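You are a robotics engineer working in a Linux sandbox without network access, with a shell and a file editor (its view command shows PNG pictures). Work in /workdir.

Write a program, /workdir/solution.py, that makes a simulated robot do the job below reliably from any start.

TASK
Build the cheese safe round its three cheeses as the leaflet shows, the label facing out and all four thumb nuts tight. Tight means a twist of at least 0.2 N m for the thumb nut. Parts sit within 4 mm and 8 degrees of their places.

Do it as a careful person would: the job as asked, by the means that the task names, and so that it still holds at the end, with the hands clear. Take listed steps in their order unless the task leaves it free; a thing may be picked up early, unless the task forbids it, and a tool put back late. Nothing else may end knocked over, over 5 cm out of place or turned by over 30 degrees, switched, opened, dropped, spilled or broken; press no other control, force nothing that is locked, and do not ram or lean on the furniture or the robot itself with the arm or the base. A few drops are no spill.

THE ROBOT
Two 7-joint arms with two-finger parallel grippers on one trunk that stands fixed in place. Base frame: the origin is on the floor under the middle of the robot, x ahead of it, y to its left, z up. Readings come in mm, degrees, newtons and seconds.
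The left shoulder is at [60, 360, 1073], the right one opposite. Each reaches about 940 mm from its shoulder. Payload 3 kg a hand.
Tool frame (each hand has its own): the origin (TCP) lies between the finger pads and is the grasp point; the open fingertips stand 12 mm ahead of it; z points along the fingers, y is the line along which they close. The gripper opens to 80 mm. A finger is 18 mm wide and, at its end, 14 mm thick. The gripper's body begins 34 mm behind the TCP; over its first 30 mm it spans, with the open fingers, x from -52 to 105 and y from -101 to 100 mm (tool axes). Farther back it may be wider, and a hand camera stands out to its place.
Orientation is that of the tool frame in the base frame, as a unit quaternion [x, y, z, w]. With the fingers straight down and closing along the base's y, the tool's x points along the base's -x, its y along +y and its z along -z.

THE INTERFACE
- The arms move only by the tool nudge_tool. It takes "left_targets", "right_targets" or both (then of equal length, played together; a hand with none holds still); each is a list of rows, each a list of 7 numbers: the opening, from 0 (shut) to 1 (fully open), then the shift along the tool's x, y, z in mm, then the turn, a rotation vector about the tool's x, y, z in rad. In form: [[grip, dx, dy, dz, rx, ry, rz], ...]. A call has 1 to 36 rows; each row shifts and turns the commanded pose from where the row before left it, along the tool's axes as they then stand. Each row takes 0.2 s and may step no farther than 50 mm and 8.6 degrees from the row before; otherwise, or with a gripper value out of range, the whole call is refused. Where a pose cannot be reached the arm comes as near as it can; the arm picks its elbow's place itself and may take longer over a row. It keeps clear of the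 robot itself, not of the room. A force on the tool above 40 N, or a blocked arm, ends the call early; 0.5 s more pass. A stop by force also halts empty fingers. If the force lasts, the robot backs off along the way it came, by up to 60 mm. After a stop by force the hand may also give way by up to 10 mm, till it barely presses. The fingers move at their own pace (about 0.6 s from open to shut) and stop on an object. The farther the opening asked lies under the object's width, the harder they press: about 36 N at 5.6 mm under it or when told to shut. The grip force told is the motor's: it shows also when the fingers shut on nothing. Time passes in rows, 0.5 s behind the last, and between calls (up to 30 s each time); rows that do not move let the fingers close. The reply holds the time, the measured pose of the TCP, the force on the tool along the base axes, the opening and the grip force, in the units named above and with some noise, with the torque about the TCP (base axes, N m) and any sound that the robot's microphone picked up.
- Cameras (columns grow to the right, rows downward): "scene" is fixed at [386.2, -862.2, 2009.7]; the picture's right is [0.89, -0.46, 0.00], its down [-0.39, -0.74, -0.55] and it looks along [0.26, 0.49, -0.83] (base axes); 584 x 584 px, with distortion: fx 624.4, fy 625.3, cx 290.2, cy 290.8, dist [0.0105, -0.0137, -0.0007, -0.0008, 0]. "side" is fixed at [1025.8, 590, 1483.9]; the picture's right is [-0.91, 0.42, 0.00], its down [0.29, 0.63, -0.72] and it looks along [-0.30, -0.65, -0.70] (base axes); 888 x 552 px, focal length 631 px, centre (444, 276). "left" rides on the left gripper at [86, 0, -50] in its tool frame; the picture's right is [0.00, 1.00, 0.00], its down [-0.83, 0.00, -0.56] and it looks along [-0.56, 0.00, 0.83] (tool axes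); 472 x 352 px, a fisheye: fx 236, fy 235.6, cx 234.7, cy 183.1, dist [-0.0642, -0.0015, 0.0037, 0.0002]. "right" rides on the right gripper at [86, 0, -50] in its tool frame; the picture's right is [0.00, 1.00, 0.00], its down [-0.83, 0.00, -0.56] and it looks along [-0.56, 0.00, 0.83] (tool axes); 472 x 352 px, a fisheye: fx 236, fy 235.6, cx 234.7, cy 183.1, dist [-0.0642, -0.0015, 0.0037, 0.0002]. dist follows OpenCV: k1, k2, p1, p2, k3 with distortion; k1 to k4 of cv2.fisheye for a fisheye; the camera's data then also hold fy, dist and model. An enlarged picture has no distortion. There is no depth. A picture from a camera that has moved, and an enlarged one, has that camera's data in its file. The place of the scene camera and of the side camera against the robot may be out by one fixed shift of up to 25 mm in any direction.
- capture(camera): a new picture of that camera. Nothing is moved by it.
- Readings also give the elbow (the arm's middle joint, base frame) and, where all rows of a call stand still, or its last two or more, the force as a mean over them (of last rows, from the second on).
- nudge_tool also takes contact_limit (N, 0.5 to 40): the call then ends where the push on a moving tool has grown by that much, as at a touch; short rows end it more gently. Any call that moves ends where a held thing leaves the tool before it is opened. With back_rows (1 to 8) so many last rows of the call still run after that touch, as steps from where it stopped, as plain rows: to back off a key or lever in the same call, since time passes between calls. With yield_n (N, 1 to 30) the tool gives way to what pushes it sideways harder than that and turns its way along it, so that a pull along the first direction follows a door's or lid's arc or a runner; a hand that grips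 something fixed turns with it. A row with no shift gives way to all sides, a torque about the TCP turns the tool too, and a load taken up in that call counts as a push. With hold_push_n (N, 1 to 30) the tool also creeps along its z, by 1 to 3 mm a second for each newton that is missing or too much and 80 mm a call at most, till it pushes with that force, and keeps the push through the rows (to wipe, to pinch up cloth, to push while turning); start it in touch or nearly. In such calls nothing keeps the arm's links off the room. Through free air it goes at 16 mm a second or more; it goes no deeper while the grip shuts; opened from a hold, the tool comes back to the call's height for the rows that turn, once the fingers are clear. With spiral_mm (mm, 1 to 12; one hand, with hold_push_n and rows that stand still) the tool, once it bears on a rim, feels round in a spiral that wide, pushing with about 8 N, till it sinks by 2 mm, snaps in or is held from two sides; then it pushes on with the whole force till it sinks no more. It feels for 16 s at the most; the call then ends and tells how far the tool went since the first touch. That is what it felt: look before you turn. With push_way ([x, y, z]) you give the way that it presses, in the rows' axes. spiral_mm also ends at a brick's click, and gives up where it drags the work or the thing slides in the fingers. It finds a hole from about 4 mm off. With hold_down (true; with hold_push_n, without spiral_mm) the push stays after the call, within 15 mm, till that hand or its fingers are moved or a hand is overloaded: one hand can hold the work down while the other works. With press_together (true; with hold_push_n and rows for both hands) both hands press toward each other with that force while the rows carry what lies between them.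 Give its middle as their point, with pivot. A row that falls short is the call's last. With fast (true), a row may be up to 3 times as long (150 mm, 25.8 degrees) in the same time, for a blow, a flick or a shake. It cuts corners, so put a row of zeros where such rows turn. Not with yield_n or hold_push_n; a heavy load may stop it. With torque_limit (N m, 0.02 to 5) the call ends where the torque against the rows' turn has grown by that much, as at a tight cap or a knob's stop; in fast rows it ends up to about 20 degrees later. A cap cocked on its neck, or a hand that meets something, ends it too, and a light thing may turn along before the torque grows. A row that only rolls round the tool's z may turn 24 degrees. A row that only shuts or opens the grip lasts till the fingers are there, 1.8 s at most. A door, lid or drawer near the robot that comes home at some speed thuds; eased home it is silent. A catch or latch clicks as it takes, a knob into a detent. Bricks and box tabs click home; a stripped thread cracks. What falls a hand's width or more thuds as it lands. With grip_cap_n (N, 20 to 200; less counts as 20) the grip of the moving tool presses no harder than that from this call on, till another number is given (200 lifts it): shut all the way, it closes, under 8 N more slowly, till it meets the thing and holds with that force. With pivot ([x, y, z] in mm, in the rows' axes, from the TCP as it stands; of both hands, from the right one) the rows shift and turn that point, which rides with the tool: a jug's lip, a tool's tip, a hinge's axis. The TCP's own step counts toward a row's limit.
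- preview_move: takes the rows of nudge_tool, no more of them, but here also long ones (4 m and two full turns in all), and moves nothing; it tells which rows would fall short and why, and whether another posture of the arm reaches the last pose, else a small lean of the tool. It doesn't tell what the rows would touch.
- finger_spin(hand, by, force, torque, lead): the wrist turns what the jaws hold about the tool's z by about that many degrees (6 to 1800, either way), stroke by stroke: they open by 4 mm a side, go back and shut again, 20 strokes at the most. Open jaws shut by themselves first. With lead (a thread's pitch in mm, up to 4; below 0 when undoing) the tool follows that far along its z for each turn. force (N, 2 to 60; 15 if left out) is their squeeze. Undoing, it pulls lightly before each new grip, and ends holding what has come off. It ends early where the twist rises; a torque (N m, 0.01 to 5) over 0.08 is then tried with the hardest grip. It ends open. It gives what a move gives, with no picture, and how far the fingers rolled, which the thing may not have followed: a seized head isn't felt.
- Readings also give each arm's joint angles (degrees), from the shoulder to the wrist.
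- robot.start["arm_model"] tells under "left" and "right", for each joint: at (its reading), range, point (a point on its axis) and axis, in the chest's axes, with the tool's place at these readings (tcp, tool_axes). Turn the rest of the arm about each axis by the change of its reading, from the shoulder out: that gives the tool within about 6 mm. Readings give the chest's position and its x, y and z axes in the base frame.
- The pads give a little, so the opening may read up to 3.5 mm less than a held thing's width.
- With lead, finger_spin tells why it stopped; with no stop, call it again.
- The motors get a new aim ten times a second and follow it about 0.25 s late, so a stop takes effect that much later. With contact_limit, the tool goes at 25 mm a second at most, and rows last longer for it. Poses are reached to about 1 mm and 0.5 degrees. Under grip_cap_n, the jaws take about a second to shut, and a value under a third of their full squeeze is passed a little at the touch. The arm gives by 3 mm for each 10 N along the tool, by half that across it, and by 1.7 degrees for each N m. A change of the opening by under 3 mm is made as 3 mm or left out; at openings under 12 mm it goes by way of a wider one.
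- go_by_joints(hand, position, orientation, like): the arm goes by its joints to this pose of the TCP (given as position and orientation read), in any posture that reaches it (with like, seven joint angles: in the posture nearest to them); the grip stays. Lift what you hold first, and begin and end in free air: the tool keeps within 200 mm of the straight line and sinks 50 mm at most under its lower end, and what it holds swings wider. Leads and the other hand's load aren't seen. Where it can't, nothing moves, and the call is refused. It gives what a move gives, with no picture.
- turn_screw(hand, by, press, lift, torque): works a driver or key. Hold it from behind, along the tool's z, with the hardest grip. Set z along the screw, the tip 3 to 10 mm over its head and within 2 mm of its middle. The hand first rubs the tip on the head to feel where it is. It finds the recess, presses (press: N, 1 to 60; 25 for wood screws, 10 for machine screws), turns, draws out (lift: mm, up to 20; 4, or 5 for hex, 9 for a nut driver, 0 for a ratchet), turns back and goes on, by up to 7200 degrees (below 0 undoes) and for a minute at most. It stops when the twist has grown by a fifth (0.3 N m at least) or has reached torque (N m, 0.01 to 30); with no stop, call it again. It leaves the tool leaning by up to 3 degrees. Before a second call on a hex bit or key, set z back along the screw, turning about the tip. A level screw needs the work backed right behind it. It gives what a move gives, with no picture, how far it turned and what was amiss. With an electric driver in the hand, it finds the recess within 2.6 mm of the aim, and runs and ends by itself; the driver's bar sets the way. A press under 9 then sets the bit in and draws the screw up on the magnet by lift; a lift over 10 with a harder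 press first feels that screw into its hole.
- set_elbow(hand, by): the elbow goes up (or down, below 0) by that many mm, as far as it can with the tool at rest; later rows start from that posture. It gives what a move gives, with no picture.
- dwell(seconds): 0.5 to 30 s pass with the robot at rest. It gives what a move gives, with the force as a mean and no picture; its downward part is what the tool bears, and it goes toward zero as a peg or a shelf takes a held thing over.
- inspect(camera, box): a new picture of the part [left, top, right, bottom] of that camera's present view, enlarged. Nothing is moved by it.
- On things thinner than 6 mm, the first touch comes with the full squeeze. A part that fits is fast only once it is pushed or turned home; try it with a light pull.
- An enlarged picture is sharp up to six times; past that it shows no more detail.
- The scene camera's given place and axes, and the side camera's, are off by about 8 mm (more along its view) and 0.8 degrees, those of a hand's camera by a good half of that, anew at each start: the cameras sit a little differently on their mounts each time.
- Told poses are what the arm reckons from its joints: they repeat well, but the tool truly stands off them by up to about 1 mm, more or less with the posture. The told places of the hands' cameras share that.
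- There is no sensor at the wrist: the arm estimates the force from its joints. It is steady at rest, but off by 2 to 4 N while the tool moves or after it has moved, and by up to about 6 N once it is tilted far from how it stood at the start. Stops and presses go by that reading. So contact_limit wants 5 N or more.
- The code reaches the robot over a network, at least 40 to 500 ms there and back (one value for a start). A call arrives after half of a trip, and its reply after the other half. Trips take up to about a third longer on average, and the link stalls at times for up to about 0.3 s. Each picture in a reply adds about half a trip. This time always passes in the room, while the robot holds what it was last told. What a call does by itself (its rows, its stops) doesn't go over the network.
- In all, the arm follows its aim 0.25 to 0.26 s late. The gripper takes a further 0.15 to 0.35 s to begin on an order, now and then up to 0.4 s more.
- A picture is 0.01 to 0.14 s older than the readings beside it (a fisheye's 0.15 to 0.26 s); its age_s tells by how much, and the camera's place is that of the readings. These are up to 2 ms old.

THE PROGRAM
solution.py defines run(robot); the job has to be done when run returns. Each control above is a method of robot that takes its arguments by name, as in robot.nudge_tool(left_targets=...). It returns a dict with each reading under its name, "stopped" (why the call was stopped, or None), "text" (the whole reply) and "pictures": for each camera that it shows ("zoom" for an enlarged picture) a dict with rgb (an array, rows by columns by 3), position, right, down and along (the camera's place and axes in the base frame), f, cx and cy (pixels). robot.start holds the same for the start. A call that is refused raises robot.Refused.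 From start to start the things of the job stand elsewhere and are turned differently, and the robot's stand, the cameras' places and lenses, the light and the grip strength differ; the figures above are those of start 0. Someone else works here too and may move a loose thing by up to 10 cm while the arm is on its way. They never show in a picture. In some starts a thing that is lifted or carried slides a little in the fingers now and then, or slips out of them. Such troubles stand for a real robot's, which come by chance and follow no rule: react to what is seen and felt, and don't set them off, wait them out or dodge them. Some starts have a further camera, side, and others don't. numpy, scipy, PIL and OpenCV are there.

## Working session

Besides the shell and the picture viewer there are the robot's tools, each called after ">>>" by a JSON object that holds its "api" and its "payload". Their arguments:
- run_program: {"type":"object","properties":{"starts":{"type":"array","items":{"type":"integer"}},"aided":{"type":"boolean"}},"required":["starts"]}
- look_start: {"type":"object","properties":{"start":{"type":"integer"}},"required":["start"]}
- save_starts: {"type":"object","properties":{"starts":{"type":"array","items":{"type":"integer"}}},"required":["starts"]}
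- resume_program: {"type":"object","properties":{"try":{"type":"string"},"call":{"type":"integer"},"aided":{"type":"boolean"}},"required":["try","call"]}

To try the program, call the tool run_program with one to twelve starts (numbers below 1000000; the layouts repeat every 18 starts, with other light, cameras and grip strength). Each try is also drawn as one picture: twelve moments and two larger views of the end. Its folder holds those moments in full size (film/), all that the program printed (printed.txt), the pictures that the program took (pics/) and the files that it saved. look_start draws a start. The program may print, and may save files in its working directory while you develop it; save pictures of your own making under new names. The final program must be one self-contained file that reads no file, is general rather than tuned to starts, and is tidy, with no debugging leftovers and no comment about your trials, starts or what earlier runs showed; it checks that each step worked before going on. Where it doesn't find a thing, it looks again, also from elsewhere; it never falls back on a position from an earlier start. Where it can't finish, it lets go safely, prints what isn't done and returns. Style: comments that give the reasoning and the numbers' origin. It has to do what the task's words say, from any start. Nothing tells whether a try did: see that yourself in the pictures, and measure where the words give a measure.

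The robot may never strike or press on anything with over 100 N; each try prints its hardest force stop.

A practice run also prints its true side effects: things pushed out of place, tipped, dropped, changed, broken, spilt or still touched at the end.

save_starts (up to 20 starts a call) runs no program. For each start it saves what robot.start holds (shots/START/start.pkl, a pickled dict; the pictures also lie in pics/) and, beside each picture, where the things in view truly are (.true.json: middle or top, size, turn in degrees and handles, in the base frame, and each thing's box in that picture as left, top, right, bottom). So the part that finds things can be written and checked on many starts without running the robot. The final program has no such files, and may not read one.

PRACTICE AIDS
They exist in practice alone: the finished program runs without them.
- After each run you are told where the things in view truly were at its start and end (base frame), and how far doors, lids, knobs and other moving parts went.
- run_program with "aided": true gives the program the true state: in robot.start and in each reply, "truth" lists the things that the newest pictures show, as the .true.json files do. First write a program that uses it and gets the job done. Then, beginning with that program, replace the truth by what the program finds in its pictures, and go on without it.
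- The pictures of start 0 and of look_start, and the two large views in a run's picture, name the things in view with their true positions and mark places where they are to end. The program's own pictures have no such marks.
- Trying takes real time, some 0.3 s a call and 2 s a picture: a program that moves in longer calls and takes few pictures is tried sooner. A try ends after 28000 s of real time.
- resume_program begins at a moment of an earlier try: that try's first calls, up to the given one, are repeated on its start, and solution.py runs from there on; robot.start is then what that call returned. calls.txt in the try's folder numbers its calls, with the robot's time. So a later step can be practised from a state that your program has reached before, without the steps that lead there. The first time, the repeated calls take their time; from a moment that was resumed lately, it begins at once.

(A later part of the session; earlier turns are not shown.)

```bash
cd /workdir; dev/lg 024_start88 12 13 190 | grep -v 'make_out wide' | sed -n 1,95p
```

```text
[214 335] ===== 12 long panel
[215 336] play l2 [ 640.6 469.9 1020.7 179.77 0. -0.11] w39.0 g0.0 F[-0.8 0.6 0.5] 
[218 342] play l8 [790.6 357.5 894.1 157.47 -45.37 0.21] w19.1 g0.1 F[0. 0.4 0.5] r13 [ 630.1 -540.9 1020.3 179.89 -0.23 -0.11] w39.0 g0.0 F[-0.8 1.5 -1.3] 
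[219 342] fit long panel sup 0.89 d [-4.62 1.57 -0.03 0.02 0.05 -1.05] at [891.36 312.95 747.81 155.91 0.06]
[220 343] play l1 [802.4 353.6 884.7 156.13 -44.88 0.26] w19.1 g0.0 F[ 0.1 -0.9 -0.2] 
[221 346] play l8 [823.3 342.7 861.3 155.67 -45.41 -0.42] w19.1 g0.1 F[-0.3 -0.5 -0.7] CL7 
[222 347] play l1 [823. 343.4 861.5 155.62 -45.28 -0.54] w6.2 g27.9 F[ 0.7 0.3 -0.3] 
[223 349] play l10 [823.5 342.7 905.5 155.62 -45.28 -0.54] w6.2 g28.0 F[-0.4 0.7 -1.4] CL10 
[226 358] play l38 [779.8 -45.4 885. 90.09 -45.44 0.21] w6.2 g27.8 F[-4. -1. 2.7] 
[227 360] play l7 [780. -45.1 864.3 90.09 -45.44 0.21] w6.2 g28.3 F[-2.7 -1.2 1.6] CL7 
[228 363] play r9 [ 754.2 -229. 940.1 204.96 0.39 0.15] w19.1 g0.0 F[-1.7 -0.9 -2.7] 
[230 365] play r10 [ 780.1 -164.5 910.7 269.84 0.24 -0.4 ] w19.1 g0.1 F[ 1.3 1.1 -3.2] 
[231 365] fit long panel sup 0.80 d [ 4.98 0.24 0.12 0.22 -0.46 0.06] at [ 779.39 -115.25 750.92 89.99 0.45]
[232 366] play r1 [ 779.8 -161.1 890.4 269.84 -0.08 -0.08] w19.1 g0.0 F[-1.2 0.2 -1.7] 
[233 368] play r6 [ 779.8 -160.7 865.2 270.16 -0.24 -0.4 ] w19.1 g0.0 F[0.5 0.5 0.4] CL7 
[234 369] play r1 [ 780.3 -160.8 865.4 270. -0.24 -0.41] w6.2 g28.0 F[1.4 0.4 0.4] 
[235 370] play l1 [780. -44.9 864.4 90.09 -45.44 0.21] w19.5 g0.1 F[-2.4 -1.9 2.3] 
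[236 371] play l3 [779.7 -12.9 895.8 90.09 -45.44 0.21] w19.5 g0.0 F[-2.6 -1.5 1.6] 
[238 377] play r24 [ 793.5 -483.3 1034.5 269.35 -0.08 -0.24] w6.2 g28.4 F[-0.7 2.5 -1.2] l14 [ 640.2 469.2 1021.4 179.89 -0.34 -0.11] w19.5 g0.0 F[-0.5 0.4 0.4] 
[239 377] fit long panel right sup 0.83 d [-0.01 2.54 0. 0.31 -0. 0.92] at [-45.05 2.54 114.67 -0.02 0.48 179.1 ]
[239 377] endface foot 12.999999999999964 [-0. 0. 0.6 -0. 0.28 0. ] at [-0.03 1.2 0.29 -0.31 0.26 -0.92]
[240 377] fit base sup 0.82 d [ 0.39 -0.15 0.27 -0.07 -0.03 -0.05] at [ 677.89 -436.49 740.27 -90.78 0.08]
[241 377] fit post top sup 1.00 d [ 0.41 0.86 -0.2 -0.01 0. 0.09] at [ 745.73 -532.02 884.07 89.3 0.01]
[242 377] fit post top sup 1.00 d [ 0.2 -1.1 0.07 -0.01 -0. -0.35] at [ 749. -341.35 884.34 178.87 0.01]
[243 379] play r5 [ 748.5 -487.2 1005.4 267.98 -3.65 0.18] w6.2 g27.9 F[-1.8 1.2 0.5] 
[244 381] play r7 [ 748.1 -488.3 997.6 267.98 -3.65 0.18] w6.2 g28.0 F[-1. 1.5 -0.7] CL6 
[245 381] moved 0.00
[246 382] play r2 [ 748. -487.8 997.2 268.06 -2.35 0.2 ] w6.2 g27.8 F[-1.1 0.5 -0.5] CL6 
[247 384] play r5 [ 748.2 -485.2 994.7 267.9 -1.31 0.46] w6.2 g28.4 F[-1.6 0.2 3.9] CL6 
[248 384] moved 0.15
[249 386] STOP
[249 386] play r8 [ 747.9 -485.2 987.9 267.73 -0.58 0.56] w6.2 g28.2 F[-0.5 -0.6 -1.5] CL6 
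[250 389] play r12 [ 747.6 -485.9 1037.6 267.73 -0.66 0.47] w6.2 g28.5 F[-0.9 1.2 -1.4] CL12 
[251 390] play r3 [ 793.1 -483.3 1035.1 268.38 -0.33 0.32] w6.2 g28.1 F[-0.7 1.6 0.3] 
[252 390] fit long panel right sup 0.57 d [ 0.03 0.01 0.02 0.38 -0.01 -0.51] at [-44.52 2.65 115.47 0.41 0.92 179.48]
[252 390] endface foot 15.599999999999955 [-0. 0. -0.4 0. -4.3 0. ] at [-0.07 1.05 -0.13 -0.57 -4.04 -0.56]
[252 390] PRINT Starting the step again: the long panel hangs askew in the fingers.
[253 391] play l2 [ 640.1 469.4 1021.5 179.89 -0.34 -0.11] w19.5 g0.0 F[-0.4 0. 0.3] r2 [ 793.3 -483.1 1035.4 268.38 -0.33 0.32] w6.2 g28.3 F[-0.7 2.4 0. ] 
[255 397] play r25 [ 751. -254. 874.9 208.73 4.06 0.14] w6.2 g27.7 F[-0.4 0.9 -1.1] 
[256 400] STOP
[256 400] play r15 [ 752.4 -253.4 854.4 208.73 4.06 0.14] w6.2 g28.1 F[-0.7 0.6 0.5] CL7 
[257 402] play r1 [ 752.5 -253.3 854.3 208.73 4.06 0.14] w13.3 g0.0 F[-0.6 0.6 0.3] 
[258 402] play r2 [ 751.3 -253.2 855.1 210.27 -0.06 -0.22] w13.3 g0.1 F[ 0.2 2.4 -1.8] CL7 
[259 404] play r2 [ 751.2 -252.7 854.9 210.27 -0.06 -0.22] w13.3 g0.2 F[ 0.4 2.3 -2.3] CL7 
[260 405] play r1 [ 750.9 -252.1 854.6 210.16 0.36 0.02] w6.2 g28.4 F[ 0.3 1.8 -1.5] 
[261 405] fit long panel sup 0.69 d [1. 1.6 0.16 0.08 0.03 0.44] at [ 790.07 -228.11 740.16 30.44 0.09]
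[262 406] play r1 [ 750.9 -252.1 854.6 210.16 0.36 0.02] w13.3 g0.2 F[ 0.1 1.8 -1.5] 
[263 407] play r2 [ 752.2 -251.8 854.8 209.66 -0.3 0.2 ] w13.3 g0.1 F[-2.2 1.6 -2.1] CL7 
[264 408] play r1 [ 752.2 -251.8 854.8 209.66 -0.3 0.2 ] w6.2 g28.1 F[-2.1 1.5 -2.1] 
[265 409] play r2 [ 751.7 -251.5 887.3 209.66 -0.3 0.2 ] w6.2 g27.9 F[-0.8 1.2 -1.9] 
[266 415] play r25 [ 793.8 -483.3 1034.8 269.6 -0.49 -0. ] w6.2 g27.9 F[-2. 0.4 -1.3] 
[267 415] fit long panel right sup 0.79 d [-0.01 2.53 0. 0.37 0. 0.89] at [-44.02 2.53 114.87 0.51 0.58 179.12]
[267 415] endface foot 12.649999999999967 [-0. 0. 2. -0. 0.17 -0. ] at [ 0.31 1.09 1.62 -0.37 0.5 -0.89]
[268 415] fit base sup 0.79 d [ 0.01 0.08 0.45 0.02 -0.02 -0.07] at [ 677.97 -436.5 740.45 -90.85 0.03]
[269 415] fit post top sup 1.00 d [ 0.35 0.58 -0.3 -0.01 0. 0.15] at [ 745.97 -532.18 884.15 89.3 0.01]
[270 415] fit post top sup 1.00 d [ 0.06 -0.85 0.02 -0.01 -0. -0.03] at [ 749.33 -341.71 884.47 179.12 0.01]
[271 417] play r5 [ 748.7 -487.6 1006.7 267.81 -3.65 0.01] w6.2 g28.3 F[-2.3 1. 0.3] 
[272 419] play r7 [ 747.9 -487.1 998.5 267.81 -3.65 0.01] w6.2 g27.9 F[-1.5 2.2 0.8] CL6 
[273 419] moved 0.10
[274 420] play r2 [ 747.9 -487.3 999.2 267.82 -3. 0.19] w6.2 g28.3 F[-0.5 1.6 0.1] CL6 
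[275 422] play r5 [ 748.3 -484.4 995.7 267.73 -1.06 0.38] w6.2 g27.6 F[ 0.8 -1.9 2.6] CL6 
[276 422] moved 0.05
[277 423] STOP
[277 423] play r8 [ 748.4 -486. 994.2 267.73 -1.3 0.3 ] w6.2 g28.2 F[-1.4 -2.3 1.6] CL6 
[278 426] play r11 [ 747.9 -483.8 1043.8 268.38 -0.57 0.24] w6.2 g27.9 F[-1.3 0.4 -2.8] CL12 
[279 427] play r3 [ 793.8 -481.8 1036.7 267.73 -0.49 0.31] w6.2 g28.4 F[ 0.2 -0.6 -0.3] 
[280 427] fit long panel right sup 0.80 d [-0. -0.01 -0. -0.07 0. 0.06] at [-43.67 2.68 117.01 0.78 0.25 178.85]
[280 427] endface foot 12.999999999999964 [-0. -0. -0.1 0. -0.57 0. ] at [ 0.3 1.46 1.53 -0.15 -0.07 -1.16]
[281 427] fit base sup 0.76 d [-0.38 -0.05 0.87 -0.04 -0.01 -0. ] at [ 677.92 -436.12 740.87 -90.86 0.05]
[282 427] fit post top sup 1.00 d [ 0.14 0.4 -0.27 -0.01 0. 0.04] at [ 746.09 -532.01 884.6 89.18 0.01]
[283 427] fit post top sup 1.00 d [-0.07 -0.35 -0.06 -0. -0. 0.22] at [ 749.41 -341.82 884.81 179.36 0. ]
[284 430] play r5 [ 748. -487.1 1007.8 267.8 -2.99 -0.3 ] w6.2 g28.4 F[ 0.2 -0.7 -0.5] 
[285 432] play r7 [ 748.4 -487.3 1000.2 267.81 -3.4 -0.07] w6.2 g28.0 F[-1. 0.2 1.1] CL6 
[286 432] moved 0.00
[287 433] play r2 [ 748.2 -487.7 999.4 267.82 -2.28 0.28] w6.2 g27.9 F[-0.4 0.3 0.5] CL6 
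[288 434] play r5 [ 748.2 -484.7 995.5 267.57 -0.65 0.31] w6.2 g28.2 F[ 0.7 -2.5 2. ] CL6 
[289 434] moved 0.00
[290 436] STOP
[290 436] play r7 [ 748.4 -484.9 995.4 267.89 -0.25 0.4 ] w6.2 g28.3 F[-0.2 -1.3 -0.1] CL6 
[291 439] play r12 [ 748.5 -483.7 1044.7 267.89 -0. 0.16] w6.2 g28.9 F[-3. -0.1 -1.3] CL12 
[292 440] play r3 [ 793.5 -482. 1036.5 267.89 -0. 0.16] w6.2 g28.0 F[-2.3 0.5 -2.7] 
[293 440] fit long panel right sup 0.78 d [ 0. -0. 0. 0.03 -0. -0.04] at [-44.84 2.71 116.46 -0.12 0.3 178.88]
[293 440] endface foot 13.249999999999964 [-0. 0. 0. -0. -0.41 -0. ] at [ 0.29 1.44 1.53 -0.19 -0.49 -1.13]
[294 440] fit base sup 0.86 d [ 0.35 0.16 0.51 -0.03 -0.08 0.14] at [ 678.07 -436.47 740.51 -90.71 0.08]
[295 440] fit post top sup 0.99 d [ 0.44 0.69 -0.12 -0. 0. -0.42] at [ 746.2 -531.89 884.39 88.86 0. ]
[296 440] fit post top sup 1.00 d [-0.02 -0.8 -0.03 -0. -0. -0.01] at [ 749.28 -341.55 884.47 179.27 0. ]
[297 442] play r5 [ 747.6 -487.2 1007.6 268.38 -2.76 0.12] w6.2 g27.9 F[-0.1 0.5 -0.6] 
[298 444] play r7 [ 747.7 -487.1 999.2 268.38 -2.76 0.12] w6.2 g27.6 F[0.3 1.1 1.1] CL6 
[299 444] moved 0.10
[300 445] play r2 [ 748. -487.5 998.4 268.22 -1.87 0.21] w6.2 g28.0 F[ 1.4 -0.6 -0.2] CL6 
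[301 447] play r5 [ 747.9 -484.2 995.8 268.54 -0.33 0.32] w6.2 g28.1 F[-1. -1.7 2. ] CL6 
[302 447] moved 0.15
[303 449] STOP
[303 449] play r8 [ 748.2 -483.4 990. 268.7 0.24 0.08] w6.2 g27.7 F[-0.9 -1.1 -2.2] CL6 
[304 451] play r11 [ 748. -482.9 1040.2 268.7 0.16 0.16] w6.2 g28.2 F[-0.8 -0.4 -1.9] CL12 
```

```bash
cd /workdir; dev/lg 024_start88 12 13 190 | grep -a -E 'endface|PRINT'; echo; dev/lg 024_start93 13 15 190 | grep -a -E 'endface|PRINT|====='
```

```text
[239 377] endface foot 12.999999999999964 [-0. 0. 0.6 -0. 0.28 0. ] at [-0.03 1.2 0.29 -0.31 0.26 -0.92]
[252 390] endface foot 15.599999999999955 [-0. 0. -0.4 0. -4.3 0. ] at [-0.07 1.05 -0.13 -0.57 -4.04 -0.56]
[252 390] PRINT Starting the step again: the long panel hangs askew in the fingers.
[267 415] endface foot 12.649999999999967 [-0. 0. 2. -0. 0.17 -0. ] at [ 0.31 1.09 1.62 -0.37 0.5 -0.89]
[280 427] endface foot 12.999999999999964 [-0. -0. -0.1 0. -0.57 0. ] at [ 0.3 1.46 1.53 -0.15 -0.07 -1.16]
[293 440] endface foot 13.249999999999964 [-0. 0. 0. -0. -0.41 -0. ] at [ 0.29 1.44 1.53 -0.19 -0.49 -1.13]
[306 453] endface foot 14.699999999999958 [-0. 0. 0. 0. -2.42 -0. ] at [ 0.21 1.27 1.54 -0.23 -2.91 -0.87]
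[319 465] endface foot 14.799999999999958 [-0. 0. 0. -0. -0.16 -0. ] at [ 0.21 1.32 1.54 -0.18 -3.07 -0.99]
[332 478] endface foot 14.849999999999959 [ 0. 0. 0. 0. -0.08 -0. ] at [ 0.21 1.35 1.54 -0.17 -3.16 -1. ]
[345 490] endface foot 15.099999999999957 [-0. 0. -0.2 0. -0.39 0. ] at [ 0.2 1.35 1.34 -0.16 -3.55 -1.02]
[345 490] PRINT Starting the step again: the long panel hangs askew in the fingers.
[360 515] endface foot 12.749999999999964 [-0. -0. 1.3 0. -0.08 0. ] at [ 0.65 1.02 1.7 -0.37 0.13 -0.71]
[373 527] endface foot 12.799999999999965 [ 0. 0. -0. 0. -0.09 -0. ] at [ 0.65 1.52 1.7 -0.15 0.05 -1.14]
[386 540] endface foot 12.899999999999965 [-0. 0. -0. 0. -0.17 0. ] at [ 0.65 1.55 1.71 -0.12 -0.12 -1.17]
[397 550] endface foot 12.849999999999966 [-0. 0. -0.1 -0. 0.09 0. ] at [ 0.65 1.51 1.6 -0.14 -0.02 -1.12]
[411 564] endface foot 15.599999999999955 [-0. 0. -0.1 0. -4.57 0. ] at [ 0.51 1.28 1.55 -0.18 -4.59 -0.85]
[411 564] PRINT Starting the step again: the long panel hangs askew in the fingers.
[438 612] endface foot 13.199999999999964 [-0. 0. 0.7 0. -0.07 0. ] at [-0.1 1.21 0.09 -0.28 -0.01 -0.93]
[451 624] endface foot 15.299999999999956 [-0. 0. -0.2 0. -3.5 0. ] at [-0.11 1.14 -0.12 -0.39 -3.52 -0.7 ]
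[451 624] PRINT Starting the step again: the long panel hangs askew in the fingers.
[466 650] endface foot 13.149999999999963 [-0. 0. 0.6 -0. -0.14 -0. ] at [-0.72 1.2 1.22 -0.29 0.27 -0.9 ]
[479 663] endface foot 15.299999999999956 [-0. 0. -0.4 -0. -3.55 -0. ] at [-0.8 1.24 0.77 -0.2 -3.28 -0.83]
[492 676] endface foot 17.749999999999947 [-0. 0. -0.4 0. -4.07 0. ] at [-0.86 1.02 0.3 -0.5 -7.35 -0.5 ]
[492 676] PRINT Starting the step again: the long panel hangs askew in the fingers.
[507 699] endface foot 12.999999999999964 [ 0. -0. 1.2 -0. -0. -0. ] at [ 0.46 1.17 1.09 -0.31 -0.11 -0.8 ]
[521 712] endface foot 16.54999999999995 [ 0. -0. -0.4 -0. -5.88 0. ] at [ 0.34 0.91 0.71 -0.75 -5.99 -0.28]
[521 712] PRINT Starting the step again: the long panel hangs askew in the fingers.
[548 761] endface foot 12.899999999999965 [-0. 0. 1. 0. -0.12 0. ] at [ 0.63 1.06 1.25 -0.34 -0.06 -0.74]
[562 774] endface foot 15.849999999999955 [-0. 0. -0.5 -0. -4.85 0. ] at [ 0.51 0.95 0.79 -0.68 -4.91 -0.35]
[562 774] PRINT Starting the step again: the long panel hangs askew in the fingers.
[577 799] endface foot 13.349999999999962 [-0. 0. 0.7 0. -0.18 -0. ] at [-0.33 1.23 0.31 -0.28 -0.17 -0.9 ]
[590 812] endface foot 15.899999999999954 [-0. 0. -0.4 -0. -4.22 0. ] at [-0.36 1.02 -0.12 -0.51 -4.39 -0.5 ]
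[590 812] PRINT Starting the step again: the long panel hangs askew in the fingers.
[590 812] PRINT 

[257 438] ===== 13 short panel
[282 486] endface foot 20.749999999999936 [ 0. -0. 11.9 -0. -2.76 0. ] at [-16.68 0.03 10.89 -0.12 -2.57 -0.07]
[282 486] PRINT Starting the step again: the short panel hangs askew in the fingers.
[297 514] endface foot 14.949999999999957 [-0. -0. -0.3 -0. -0.18 0. ] at [ 0.09 0.02 -0.01 -0.07 0.05 -0.06]
[314 537] ===== 14 short panel
[339 582] endface foot 20.849999999999937 [ 0. -0. 12. -0. -2.88 0. ] at [-16.82 -0. 11.45 -0.01 -2.8 -0.02]
[339 582] PRINT Starting the step again: the short panel hangs askew in the fingers.
[354 605] endface foot 15.399999999999956 [-0. 0. -0.5 -0. -0.62 0. ] at [ 0.5 -0.06 -0.29 -0.02 -0.85 0.04]
```

```bash
cd /workdir; ls; ls runs | tail -15; wc -l dev/*.py
```

```text
dev
dev_v1
dev_v2
dev_v3
dev_v4
dev_v5
dev_v6
dev_v7
dev_v8
dev_v9
pics
runs
shots
solution.py
start0
023_start80
023_start81
023_start82
024_start83
024_start84
024_start85
024_start86
024_start87
024_start88
024_start89
024_start90
024_start91
024_start92
024_start93
024_start94
   218 dev/arms.py
   452 dev/bench.py
    27 dev/bik.py
    16 dev/build.py
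  1027 dev/builder.py
    51 dev/devtools.py
    30 dev/e1.py
    42 dev/e2.py
    15 dev/e3.py
    28 dev/e4.py
    20 dev/e5.py
    43 dev/e6.py
    20 dev/e7.py
    33 dev/e8.py
     9 dev/ed.py
    27 dev/f1.py
    14 dev/f2.py
   151 dev/fake.py
   346 dev/finder.py
   112 dev/geo.py
    22 dev/ik.py
    56 dev/lib0.py
     9 dev/load.py
     9 dev/m1.py
    23 dev/m2.py
    33 dev/m3.py
    17 dev/m4.py
    17 dev/m5.py
    65 dev/meas.py
    13 dev/mont.py
     7 dev/pics.py
    23 dev/rec.py
   175 dev/routes.py
    24 dev/rs.py
   279 dev/shapes.py
     6 dev/t1.py
    12 dev/t2.py
     6 dev/t3.py
    18 dev/t4.py
    19 dev/t5.py
    17 dev/t6.py
    12 dev/t7.py
    22 dev/unused.py
    26 dev/v1.py
    31 dev/v2.py
    39 dev/v3.py
    25 dev/v4.py
    13 dev/v5.py
   403 dev/vision.py
   105 dev/wrapdev.py
     6 dev/x1.py
    52 dev/x2.py
    17 dev/x3.py
   139 dev/x4.py
   139 dev/x4t.py
    84 dev/x5.py
    85 dev/x5g.py
  4729 total
```

```bash
cd /workdir; sed -n 1,480p dev/builder.py
```

```text
# ----------------------------------------------------------------------------
# Grips
# ----------------------------------------------------------------------------

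NUT_HOLD = 15.0     # the TCP's height over a nut's underside
# The same for the cheeses, with their widths there: low down, where the cone is nearly upright too.
CHEESE_HOLDS = {"goat cheese": (15, 44.8), "washed cheese": (16, 44), "ashed cheese": (17, 42)}


def roof_grips():
    """By the handle. Where the arm is too short for that the hand leans, and
    the pads stay a little wider until the roof is lifted and turns with them."""
    return [Grip(tool_pose(0, 0, 27, yaw, 0, lean), 16 + abs(lean) / 5, 19, hover=70, drawback=abs(lean),
                 settled=tool_pose(0, 0, 27, yaw))
            for lean in (0, 3, -3, 6, -6, 9, -9, 12, -12) for yaw in (0, 180)]


def rim_grips():
    """One finger in the base's recess, one outside its long edge. Off the middle,
    away from the camera's side, so that the camera clears the rod."""
    return [Grip(tool_pose(-side * along, 69.7 * edge, 28.3, 90 - 90 * side), 46.6, 5, hover=60)
            for along in (22, 30) for side in (-1, 1) for edge in (-1, 1)]


def rack_grips():
    """By an end bar, 11 mm towards the camera, so that the rod passes between the hand's body and the camera."""
    return [Grip(tool_pose(82 * end, 11 * side, 25.5, 90 * side), 8, 15, hover=70)
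            for end in (-1, 1) for side in (-1, 1)]


def cheese_grips(kind):
    """A little towards the rack's middle, which keeps the hand's body off the rods, or farther, past the posts.
    A cheese is round, so the hand may come from any side; squarely across the slate is best."""
    height, width = CHEESE_HOLDS[kind]
    depth = SHAPES[kind].high[2] - height + 12
    return [Grip(turn("z", about) @ tool_pose(-inward * np.sign(CHEESES[kind]), 0, height, yaw), width, depth,
                 hover=depth + 25, drawback=abs(about) / 10 + 4 * inward, shut=width - 3.5)
            for inward in (3, 7) for about in range(-90, 90, 15) for yaw in (0, 180)]


def post_grips():
    """At the very top, so that the hand's body stays 4 mm over the rod when the post is home."""
    return [Grip(tool_pose(0, 0, POST_HEIGHT - 8, yaw), 26, 20) for yaw in (0, 90, 180, 270)]


def corner_grips(panel):
    """A top corner, with the hand tilted back in the panel's plane. That reaches
    farther, and leaves the top rail free for the other hand."""
    half = panel.shape.high[0]
    return [Grip(tool_pose(end * (half - inward), 0, PANEL_HEIGHT - 0.8 * inward, 90 - 90 * end, -tilt), 6,
                 1.3 * inward + 12, drawback=(12 - inward) + abs(tilt - 45) / 5, margin=12 if panel.has_fallen else 6.5)
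            for end in (-1, 1) for inward in (12, 9, 6) for tilt in (35, 45, 55, 65)]


def rail_grip(panel, end, inward=42):
    """The top rail, upright, so near one end that the camera looks down on that end's face."""
    return Grip(tool_pose(end * (panel.shape.high[0] - inward), 0, PANEL_HEIGHT - 8, 90 - 90 * end), 6, 20)


def nut_grips():
    """The fingertips end 3 mm over the nut's underside. It has no front, so its own x is taken along the tool's."""
    return [Grip(tool_pose(0, 0, NUT_HOLD, yaw), 25, 15, settled=tool_pose(0, 0, NUT_HOLD, 0))
            for yaw in range(0, 360, 15)]


class Makeshift(Grip):
    """Only good for standing a part up, or for bringing it nearer."""

    is_makeshift = True


def handy(arm, part, grips):
    """Those grips with which the hand comes from above, keeps its wrist bent and stays clear of the part itself."""
    return [grip for grip in grips for tool in [part.pose @ grip.pose]
            if tool[2, 2] < -0.3 and arm.reaches(tool) and arm.want_of_bend(tool) < 20
            and clearance(grip.pose, grip.opening, part.shape.skin) > 1]


def post_makeshifts(post):
    """For one that has toppled or stands too far off; the fingers stop 5 mm short. At about 40 degrees to its axis, 75
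    at most, the hand can both take it lying and stand it up. Held otherwise, it is only laid down in a better place.
    If that hasn't helped, its foot serves as its top, since the two ends are alike."""
    may_flip = post.home is not None and tilt_of(post.home) > 45
    ends = [(np.eye(4), 0)] + [(shift(z=POST_HEIGHT) @ turn("y", 180), 50)] * post.has_fallen
    return [Makeshift(end @ pose, 26, 26, hover=50, settled=pose if may_flip else None, margin=margin,
                      drawback=abs(abs(tilt) - 40) / 2 + 40 * (abs(tilt) > 75) + (118 - height) / 3
                      + 4 * (6.5 - margin) + detour)
            for tilt, yaw, height, margin in product(range(-115, 125, 10), range(0, 360, 90), (118, 108, 65), (6.5, 3))
            for pose in [tool_pose(0, 0, height, yaw, tilt) @ shift(z=-5)] for end, detour in ends]


def round_makeshifts(part):
    """The same for a nut or a cheese. Best is a grip with which it comes upright between -15 and 45 degrees
    of tilt, as the hand then clears the table. A grip by its two faces can only move it to where there is room."""
    if part.kind == "nut":
        heights, width, short, squeeze = (6, 11), 25, 7, np.inf
    else:
        heights, width, short, squeeze = CHEESE_HOLDS[part.kind][:1], CHEESE_HOLDS[part.kind][1], 3, 3.5
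    level = np.degrees(np.arctan2(part.pose[2, 1], part.pose[2, 0]))
    holds = [(tool_pose(0, 0, height, level + yaw, tilt), width,
              max(abs(tilt - 15) - 30, 0) / 2 + (height - heights[0]) / 3)
             for tilt, yaw, height in product(range(-175, 185, 10), range(0, 360, 15), heights)]
    holds += [(frame(part.shape.middle) @ turn("z", level + about) @ turn("x", 90) @ tool_pose(0, 0, 0, yaw),
               part.shape.high[2], 40) for about in range(0, 360, 15) for yaw in (0, 180)]
    # Where there is little room, the fingers open less widely, and take it only with their tips.
    return [Makeshift(pose @ shift(z=-short - less), span, 0.7 * width + 8, hover=0.7 * width + 33, margin=6.5 - less,
                      shut=max(span - squeeze, 0), drawback=drawback + 30 * slope + 4 * less)
            for pose, span, drawback in holds for slope in [abs(part.pose[2, :3] @ pose[:3, 1])] if slope < 0.45
            for less in (0, 3)]


def panel_makeshifts(panel):
    """For one that leans on something: anywhere on the top rail or high on a stile, at any tilt in its plane."""
    half = panel.shape.high[0]
    spots = [*product(np.linspace(12 - half, half - 12, 7), [PANEL_HEIGHT - 8]),
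             *product((9 - half, half - 9), (104, 88))]
    return [Makeshift(tool_pose(x, 0, z, yaw, tilt), 6, 30, hover=50, drawback=abs(tilt) / 10 + (PANEL_HEIGHT - z) / 10)
            for (x, z), yaw, tilt in product(spots, (0, 180), range(-60, 61, 15))]


def makeshift_grips(part):
    grips = round_makeshifts(part) if part.shape.is_round else post_makeshifts(part) if part.kind == "post" else []
    return sorted(grips, key=lambda grip: grip.drawback)


def pressing_grips(part, shut):
    """The fingertips on a part that lies flat, best where it is lowest. Wide open, they press about its middle or along
    a rim; shut, anywhere on the rim. For each place and turn of the hand, a list of tilts, which reach farther."""
    if part.has_fallen:
        width, thickness, height = part.shape.high
        face = shift(z=height / 2) @ turn("x", -90 * np.sign(part.pose[2, 1])) @ shift(z=thickness)
        half, spots = np.array([width, height / 2]), [face @ turn("z", 90)]
    else:
        face, half, spots = shift(z=part.shape.top), part.shape.boxes[0, 1, :2], []
    for quarter in range(4):
        along, out = half[quarter % 2], half[1 - quarter % 2]
        spare = along - 56      # beside the fingers
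        spots += [face @ turn("z", 90 * quarter) @ shift(x, out - 10)
                  for x in ((0, spare, -spare) if spare > 20 else (0,) if spare > 0 else ())]
    if shut:
        spots = [face @ shift(*(half - 10) * way) for way in lattice((-1, -1), (1, 1), 0.5) if np.abs(way).max() == 1]
    spots = [raised(part.pose @ spot, 6) for spot in spots]
    lowest = min(spot[2, 3] for spot in spots)
    # A tilted fingertip touches with its lower edge, 9 mm off its middle.
    return [[Grip(inverse(part.pose) @ tool_pose(*spot[:3, 3], yaw_of(spot) + yaw, tilt)
                  @ shift(5 * np.sign(tilt), 0, -12),
                  4 if shut else 80, 0, margin=0, drawback=abs(tilt) + spot[2, 3] - lowest + 40 * shut)
             for tilt in (0, 20, -20, 28, -28, 35, -35)]
            for spot in spots for yaw in (range(0, 360, 30) if shut else (90, 270))]


# ----------------------------------------------------------------------------
# The job
# ----------------------------------------------------------------------------

CHEESES = {"goat cheese": -52, "ashed cheese": 0, "washed cheese": 52}     # along the rack, as the leaflet shows
# Each panel with the rods that it stands between. The front is the base's -y side.
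WALLS = [("long panel", ((-95, 70), (95, 70))), ("short panel", ((95, -70), (95, 70))),
         ("short panel", ((-95, -70), (-95, 70))), ("labelled panel", ((-95, -70), (95, -70)))]
POST_YAWS = {(-95, -70): 0, (95, -70): 90, (95, 70): 180, (-95, 70): 270}     # both grooves face along the walls

# All fits have about 1 mm of play. Where a part lands on a rim, these steps to the side are tried in turn.
SIDESTEPS = [(0, 0), (0, 0), (0.7, 0.7), (-0.7, -0.7), (0.7, -0.7), (-0.7, 0.7),
             (1.3, 0), (-1.3, 0), (0, 1.3), (0, -1.3)]
GROOVE_STEPS = [0, 0, 1.2, -1.2, 0.5, -0.5, 2.3, -2.3]

# A panel goes in one corner at a time. Each stage names the corner that it tests (0 near, 1 far) and its
# poses: the near corner's distance from its groove's floor, its depth, and how much higher the far corner is.
# Backing the near end against its groove's floor gives the far corner all of the play.
ENTRY = [(0, [(2.5, 4, 10)]), (1, [(-0.2, 4, 7), (-0.3, 7, 1.5)]), (1, [(0.3, 15, 0.5)])]

# By way of these stances the left wrist stays bent on its way to a level grip, and back from it; from the arm model.
TO_LEVEL, FROM_LEVEL = (640, 250, 940, 180, 0, -90), (670, 70, 960, 180, 10, 20)

PITCH = 1.0         # of the rods' M6 thread
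STROKE = 280.0      # what the wrist can turn through, with 15 degrees to spare at each end
TIGHT = 0.2         # N m, as the task asks


def edge_goal(panel, props):
    """A panel that lies flat can't be pinched. Its goal is the table's front edge before the left arm, with the grip
    at a top corner 30 mm out in the air. If it lies on something, it first has to get 18 mm clear of that."""
    grip = min(corner_grips(panel), key=lambda grip: grip.drawback - (panel.pose @ grip.pose)[2, 1])
    fingers = (panel.pose @ grip.pose)[:3, 2]
    heading = np.degrees(np.arctan2(fingers[1], fingers[0])) - yaw_of(panel.pose)
    face = lattice((-panel.shape.high[0], 0, 0), (panel.shape.high[0], 0, PANEL_HEIGHT), 20)
    if not len(props) and abs(panel.pose[2, 1]) < np.cos(np.radians(6)):    # something unseen is under its higher half
        props = apply(panel.pose, face[apply(panel.pose, face)[:, 2] > panel.middle[2]])
    room = room_map(props, ROOM)

    def to_edge(carried, yaws):
        x, y, _ = np.moveaxis(carried(grip.pose[:3, 3]), -1, 0)
        misses = np.abs(x - TABLE_AREA[0][0] + 30) - 6, np.abs(y - 65) - 85, np.abs(wrap(yaws + heading - 17)) - 15
        return 20 * np.clip(misses, 0, None).sum(0)

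    def off_props(carried, yaws):
        return 100 * (18 - np.min([room(carried(point)) for point in face], 0)).clip(0) + to_edge(carried, yaws) / 50

    return off_props if len(props) else to_edge


def reach_goal(arm, grips, things=np.zeros((0, 3))):
    """Any place where the arm has 35 mm to spare at one of these grips, and the hand has room among the things."""
    def goal_cost(carried, yaws):
        places = np.array([carried(grip.pose[:3, 3]) for grip in grips])
        return (20 * (35 - arm.spare_reach(places)).clip(0) + 5 * (110 - room(places)).clip(0)).min(0)

    room = room_map(things, ROOM)
    return goal_cost


def cost_after(moves, part, goal_cost):
    end = moves[-1] @ part.pose
    return goal_cost(partial(apply, end), yaw_of(end))


class Builder(Bench):
    def __init__(self, robot):
        super().__init__(robot)
        self.surveys = 0
        self.shaken = False     # has something come down near the cheeses?
        self.doubted = None     # where the base was thought to be when it couldn't be made out in this step
        self.label_side = -1    # the sign of y on the labelled panel's outer face

    def steps(self):
        steps = [("look round", self.survey), ("clear the roof out of the way", self.park_roof),
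                 ("bring the base within reach", self.fetch_base), ("rack", self.fit_rack),
                 ("slide the base to the work place", self.slide_to_work)]
        steps += [(kind, partial(self.set_cheese, kind)) for kind in CHEESES]
        steps += [(f"post {i + 1}", partial(self.set_post, rod)) for i, rod in enumerate(RODS)]
        steps += [(kind, partial(self.set_panel, kind, rods)) for kind, rods in WALLS]
        steps += [("roof", self.set_roof)]
        steps += [(f"nut {i + 1}", partial(self.set_nut, rod)) for i, rod in enumerate(RODS)]
        return steps

    def carry_out(self, step):
        """A step takes up from wherever its part is, so after a mishap it can simply be begun again."""
        self.doubted = None
        for attempt in range(8):
            try:
                if attempt:
                    self.take_stock(doubt_base=attempt % 3 == 0)    # what goes wrong again and again may be its place
                self.take_posture(self.right)
                step()
                break
            except Mishap as mishap:
                print(f"Starting the step again: {mishap}.")
                for arm in self.arms:
                    arm.misses.append(arm.bound_for)
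        else:
            raise Failure("it went wrong eight times")
        # Once a wall stands, the hand can't get at the cheeses any more.
        if self.shaken and not any(part.kind in PANELS for part in self.built()):
            self.shaken = False
            self.carry_out(self.check_cheeses)

    # -- what is where

    def take_stock(self, doubt_base=False):
        """Get the hands off the work, and find what may have moved."""
        self.get_clear()
        if (doubt_base or self.has_knocked) and self.built():
            self.lost.insert(0, self.top_board())
        self.has_knocked = False
        self.shaken |= any(np.linalg.norm((part.middle - self.base.place)[:2]) < 250 for part in self.lost)
        self.find_lost()

    def find(self, kind, views, count=1, foot=0.0):
        """Add so many parts of this kind, standing `foot` mm over the table, to the known ones."""
        for pose, _ in candidates(views, SHAPES[kind], *TABLE_AREA, count + 8, shift(z=foot)):
            part = Part(kind, pose)
            if overlaps(part, self.parts):
                continue
            reach = 14 if kind in PANELS else 6     # a panel's top says little about where it ends
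            support = fit(best_views(part, views), {part: freedom(part)}, self.parts, reach)[part]
            if support > 0.4 and not overlaps(part, self.parts):
                self.parts.append(part)
                if len(self.all_of(kind)) == count:
                    return
        raise Mishap(f"a {kind} is not to be seen")

    def find_boards(self, views):
        """From above the base and the roof look much alike, so they are told apart as a pair, a board's width apart."""
        bases, roofs = (candidates(views, SHAPES[kind], *TABLE_AREA, 3) for kind in ("base", "roof"))
        pairs = [pair for pair in product(bases, roofs) if gap(pair[0][0], pair[1][0])[0] > 170]
        if not pairs:
            raise Mishap("the base or the roof is not to be seen")
        best = max(pairs, key=lambda pair: pair[0][1] * pair[1][1])
        self.parts += [Part(kind, nearest_turn(pose, -90, 180)) for kind, (pose, _) in zip(("base", "roof"), best)]

    def find_plain_panels(self, views):
        """The stand has four slots 52 mm apart. The labelled panel is in the one at one end, the other long one at the
        other. The short ones between them are half hidden; each is looked at again before it is taken."""
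        first = self.all_of("labelled panel")[0]
        guesses = [Part("long panel", first.pose @ shift(y=3 * 52 * side)) for side in (-1, 1)]
        supports = [fit(best_views(guess, views), {guess: STANDING}, self.parts)[guess] for guess in guesses]
        if max(supports) < 0.4:
            raise Mishap("the long panel is not to be seen")
        last = guesses[np.argmax(supports)]
        self.parts += [last] + [Part("short panel", between(first.pose, last.pose, share)) for share in (1 / 3, 2 / 3)]

    def survey(self):
        """Each new attempt looks from other places."""
        self.parts, views, sightings = [], [], []
        jog = np.array([-8, 30, 0, 10]) * (-1) ** self.surveys * ((self.surveys + 1) // 2)
        self.surveys += 1
        for arm in self.arms:
            arm.camera.mount = nominal_mount()
        for stances in LOOK_ROUND:
            views += self.look_from(np.array(stances) + jog)
            if not self.parts:
                for view in views:
                    learn_table_tone(view)
                self.find_boards(views[1:])
            for view in views[-2:]:
                for part in self.parts:
                    seen = apply(view.seen_pose(part), part.shape.points)
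                    if view.shows(seen).mean() > 0.7 and np.linalg.norm(seen, axis=1).mean() < 520:
                        arm = getattr(self, view.camera.hand)
                        sightings.append(sighting(self.enlarged(arm, apply(part.pose, part.shape.points), 15), part))
        cameras = [trace.view.camera for trace in calibrate(filter(None, sightings))]
        if min(cameras.count(arm.camera) for arm in self.arms) < 2:
            raise Mishap("too little was seen to tell how the cameras sit")
        for kind, count, foot in [("rack", 1, 0), ("slate", 1, 0), *[(cheese, 1, SLATE_TOP) for cheese in CHEESES],
                                  ("post", 4, 0), ("nut", 4, 0), ("labelled panel", 1, STAND_FLOOR)]:
            self.find(kind, views, count, foot)
        self.find_plain_panels(views)
        for cheese in self.all_of(*CHEESES):
            cheese.pose = nearest_turn(placed(*cheese.place, yaw_of(self.all_of("slate")[0].pose)), -90, 180)
        self.parts += [Part("stand", panel.pose @ shift(z=-STAND_FLOOR)) for panel in self.all_of(*PANELS)]

    # -- step 1: the base, where the right arm reaches all four rods

    def park_roof(self):
        """The base has to pass where the roof lies. The roof waits at the table's
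        right end, crosswise, with its middle 60 mm inside the edge."""
        arm = self.right
        roof = self.fetch("roof", roof_grips())
        self.lift(arm, 15)
        cloud = self.cloud()
        spots = [placed(x, TABLE_AREA[0][1] + 60, TABLE, yaw) for x in range(680, 780, 30) for yaw in (0, 180)]
        self.put_down(arm, max(spots, key=lambda spot: clearance(self.tool_for(arm, spot), 16, cloud, roof)
                               - abs(arm.twist(self.tool_for(arm, spot))) / 5))

    def slide_base(self, handle, grips, goal_cost):
        """By its own rim or by its rack, with a grip that brings it far. Returns whether the arm had one."""
        arm, base = self.right, self.base

        def plan(grip):
            planner = slide_planner(base, self.cloud([base, *self.built()]), 0, np.arange(-45, 46, 5), goal_cost)
            return planner(arm, Grip(inverse(base.pose) @ handle.pose @ grip.pose, grip.width, grip.depth))

        for grip in grips:
            moves = self.best_grip(arm, handle, [grip]) and plan(grip)
            grip.drawback = cost_after(moves, base, goal_cost) / 20 if moves else np.inf
        grip = self.take(arm, handle, grips)
        if not grip:
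            return False
        self.leave(arm)
        self.follow(handle)
        moves, hold = plan(grip) or [np.eye(4)], inverse(arm.aim) @ base.pose
        try:
            self.move({arm: [move @ arm.aim for move in moves[::-2][::-1]]}, step=30, settle=1)
        finally:
            base.pose = arm.pose @ hold
            base.pose = placed(*base.place[:2], TABLE, yaw_of(base.pose))
            self.follow(base)
        self.let_go(arm)
        return True

    def rack_seat(self, grip, spare):
        """The rack's seat, turned either way, at which the arm can keep this grip; None if there is none."""
        seats = placed(0, 0, FLOOR, 0), placed(0, 0, FLOOR, 180)
        return next((seat for seat in seats if self.right.reaches(self.base.pose @ seat @ grip.pose, spare)), None)

    def fetch_base(self):
        arm, base = self.right, self.base
        for _ in range(6):
            if any(self.rack_seat(grip, 20) is not None for grip in rack_grips()):
                return
            if self.slide_base(base, rim_grips(), reach_goal(arm, rack_grips())):
                self.check_base(arm)
            else:
                self.drag(base, reach_goal(arm, rim_grips()))
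        raise Failure("the base doesn't come along")

    # -- setting parts in

    def loose(self, kind):
        return [part for part in self.all_of(kind) if part.seat is None]

    def top_board(self):
        """The base; once that is hidden under the roof, the roof, which tells as well where it is."""
        return next((part for part in self.built() if part.kind == "roof"), self.base)

    def check_base(self, arm):
        """See where the base is now. While it is bare, its many parallel edges give even a wrong
        fit a support of 0.5; among the edges of posts and walls, a right one may get only 0.55.
        If a search has just found it where it was thought to be, it is this view that is poor."""
        self.base.pose = placed(*self.base.place[:2], TABLE, yaw_of(self.base.pose))
        self.follow(self.base)
        board = self.top_board()
        if self.look(arm, board, least=0.5 if len(self.built()) > 7 else 0.6):
            self.follow(board)
        elif self.doubted is None or gap(self.doubted, self.base.pose)[0] > 2:
            self.doubted = self.base.pose
            self.lost.append(board)
            raise Mishap("the base isn't where it was")

    def surroundings(self, part):
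        """Points of what is in a flat part's way, and of what it lies on. A nut that can be moved isn't in the way."""
        (level, half), top = part.footprint(), apply(part.pose, part.shape.hull)[:, 2].max()
        obstacles, props = [np.zeros((0, 3))], [np.zeros((0, 3))]
        for other in self.in_room():
            points = apply(other.pose, other.shape.skin)
            outside = (np.abs(apply(inverse(level), points)[:, :2]) - half).max(1)
            is_low = points[:, 2] < top + 3
            bears = is_low & (other is not part) & (outside[is_low] < -3).any()
            props.append(points[bears])
            if other not in self.loose("nut") or not self.way_to_take([other], nut_grips()):
                obstacles.append(points[(outside > 8) & ~bears])
        return np.vstack(obstacles), np.vstack(props)

    def plan_drag(self, part, goal_cost):
        """The arm, grip and moves that bring a flat part nearest to its goal.
        Shut fingers find room where open ones don't, but can't turn the part."""
        overhang, widest = (75, 180) if part.kind in PANELS else (0, 30)
        obstacles, best, least = self.surroundings(part)[0], None, np.inf
        for shut, turns in (False, np.arange(-widest, widest + 1, 10)), (True, np.zeros(1)):
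            plan = slide_planner(part, obstacles, overhang, turns, goal_cost)
            for grips, arm in product(pressing_grips(part, shut), self.arms):
                grip = self.best_grip(arm, part, handy(arm, part, grips))
                moves = grip and plan(arm, grip)
                if moves and len(moves) > 1:
                    cost = (cost_after(moves, part, goal_cost) + 10 * (len(moves) + grip.drawback)
                            + 300 * arm.misses_at(raised(part.pose @ grip.pose, 30)))
                    if cost < least:
                        best, least = (arm, grip, moves), cost
        if best is None:
            raise Failure(f"the {part.kind} can be neither taken nor slid where it is")
        return best

    def clear_way(self, part, goal_cost):
        """Plan a drag, and move the nuts out of its way. Returns the plan."""
        body = lattice(part.shape.low, part.shape.high, 12)
        for _ in range(7):
            plan = self.plan_drag(part, goal_cost)
            swept = np.vstack([apply(move @ part.pose, body) for move in plan[2]])
            room = room_map(swept, ROOM)
            choice = self.way_to_take([nut for nut in self.loose("nut") if room(nut.place) < 30], nut_grips())
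            if not choice:
                return plan
            arm = choice[0]
            self.take_posture(arm)
            if self.take(*choice):
                self.lift(arm, 15)
                self.put_down(arm, self.free_spot(arm, swept))
        raise Mishap("a nut lies in the way")

    def drag(self, part, goal_cost):
        """The pads grip wood better than the table does, so a flat part follows fingertips that press on it."""
        arm, grip, moves = self.clear_way(part, goal_cost)
        tool = part.pose @ grip.pose
        self.take_posture(arm)
        self.travel(arm, arm.within_reach(raised(tool, 30)), grip.opening)
        self.lost.append(part)
        if not self.feel(arm, raised(tool, 3), step=4.0):
            self.feel(arm, raised(tool, -14), step=1.0)
        hold = inverse(arm.pose) @ part.pose
        self.play({arm: arm.rows([move @ arm.aim for move in moves], 15, 5)},
                  hold_push_n=15 if part is self.base else 12, push_way=(-arm.aim[2, :3]).tolist())
        part.pose = arm.pose @ hold
        self.play({arm: arm.rows([arm.within_reach(raised(arm.aim, 40))], 20)})
        self.take_stock()

    def way_to_take(self, parts, grips):
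        """An arm, one of the parts and its grips, or None. What lies on the base
        or has toppled comes first, as it may be in the way."""
```

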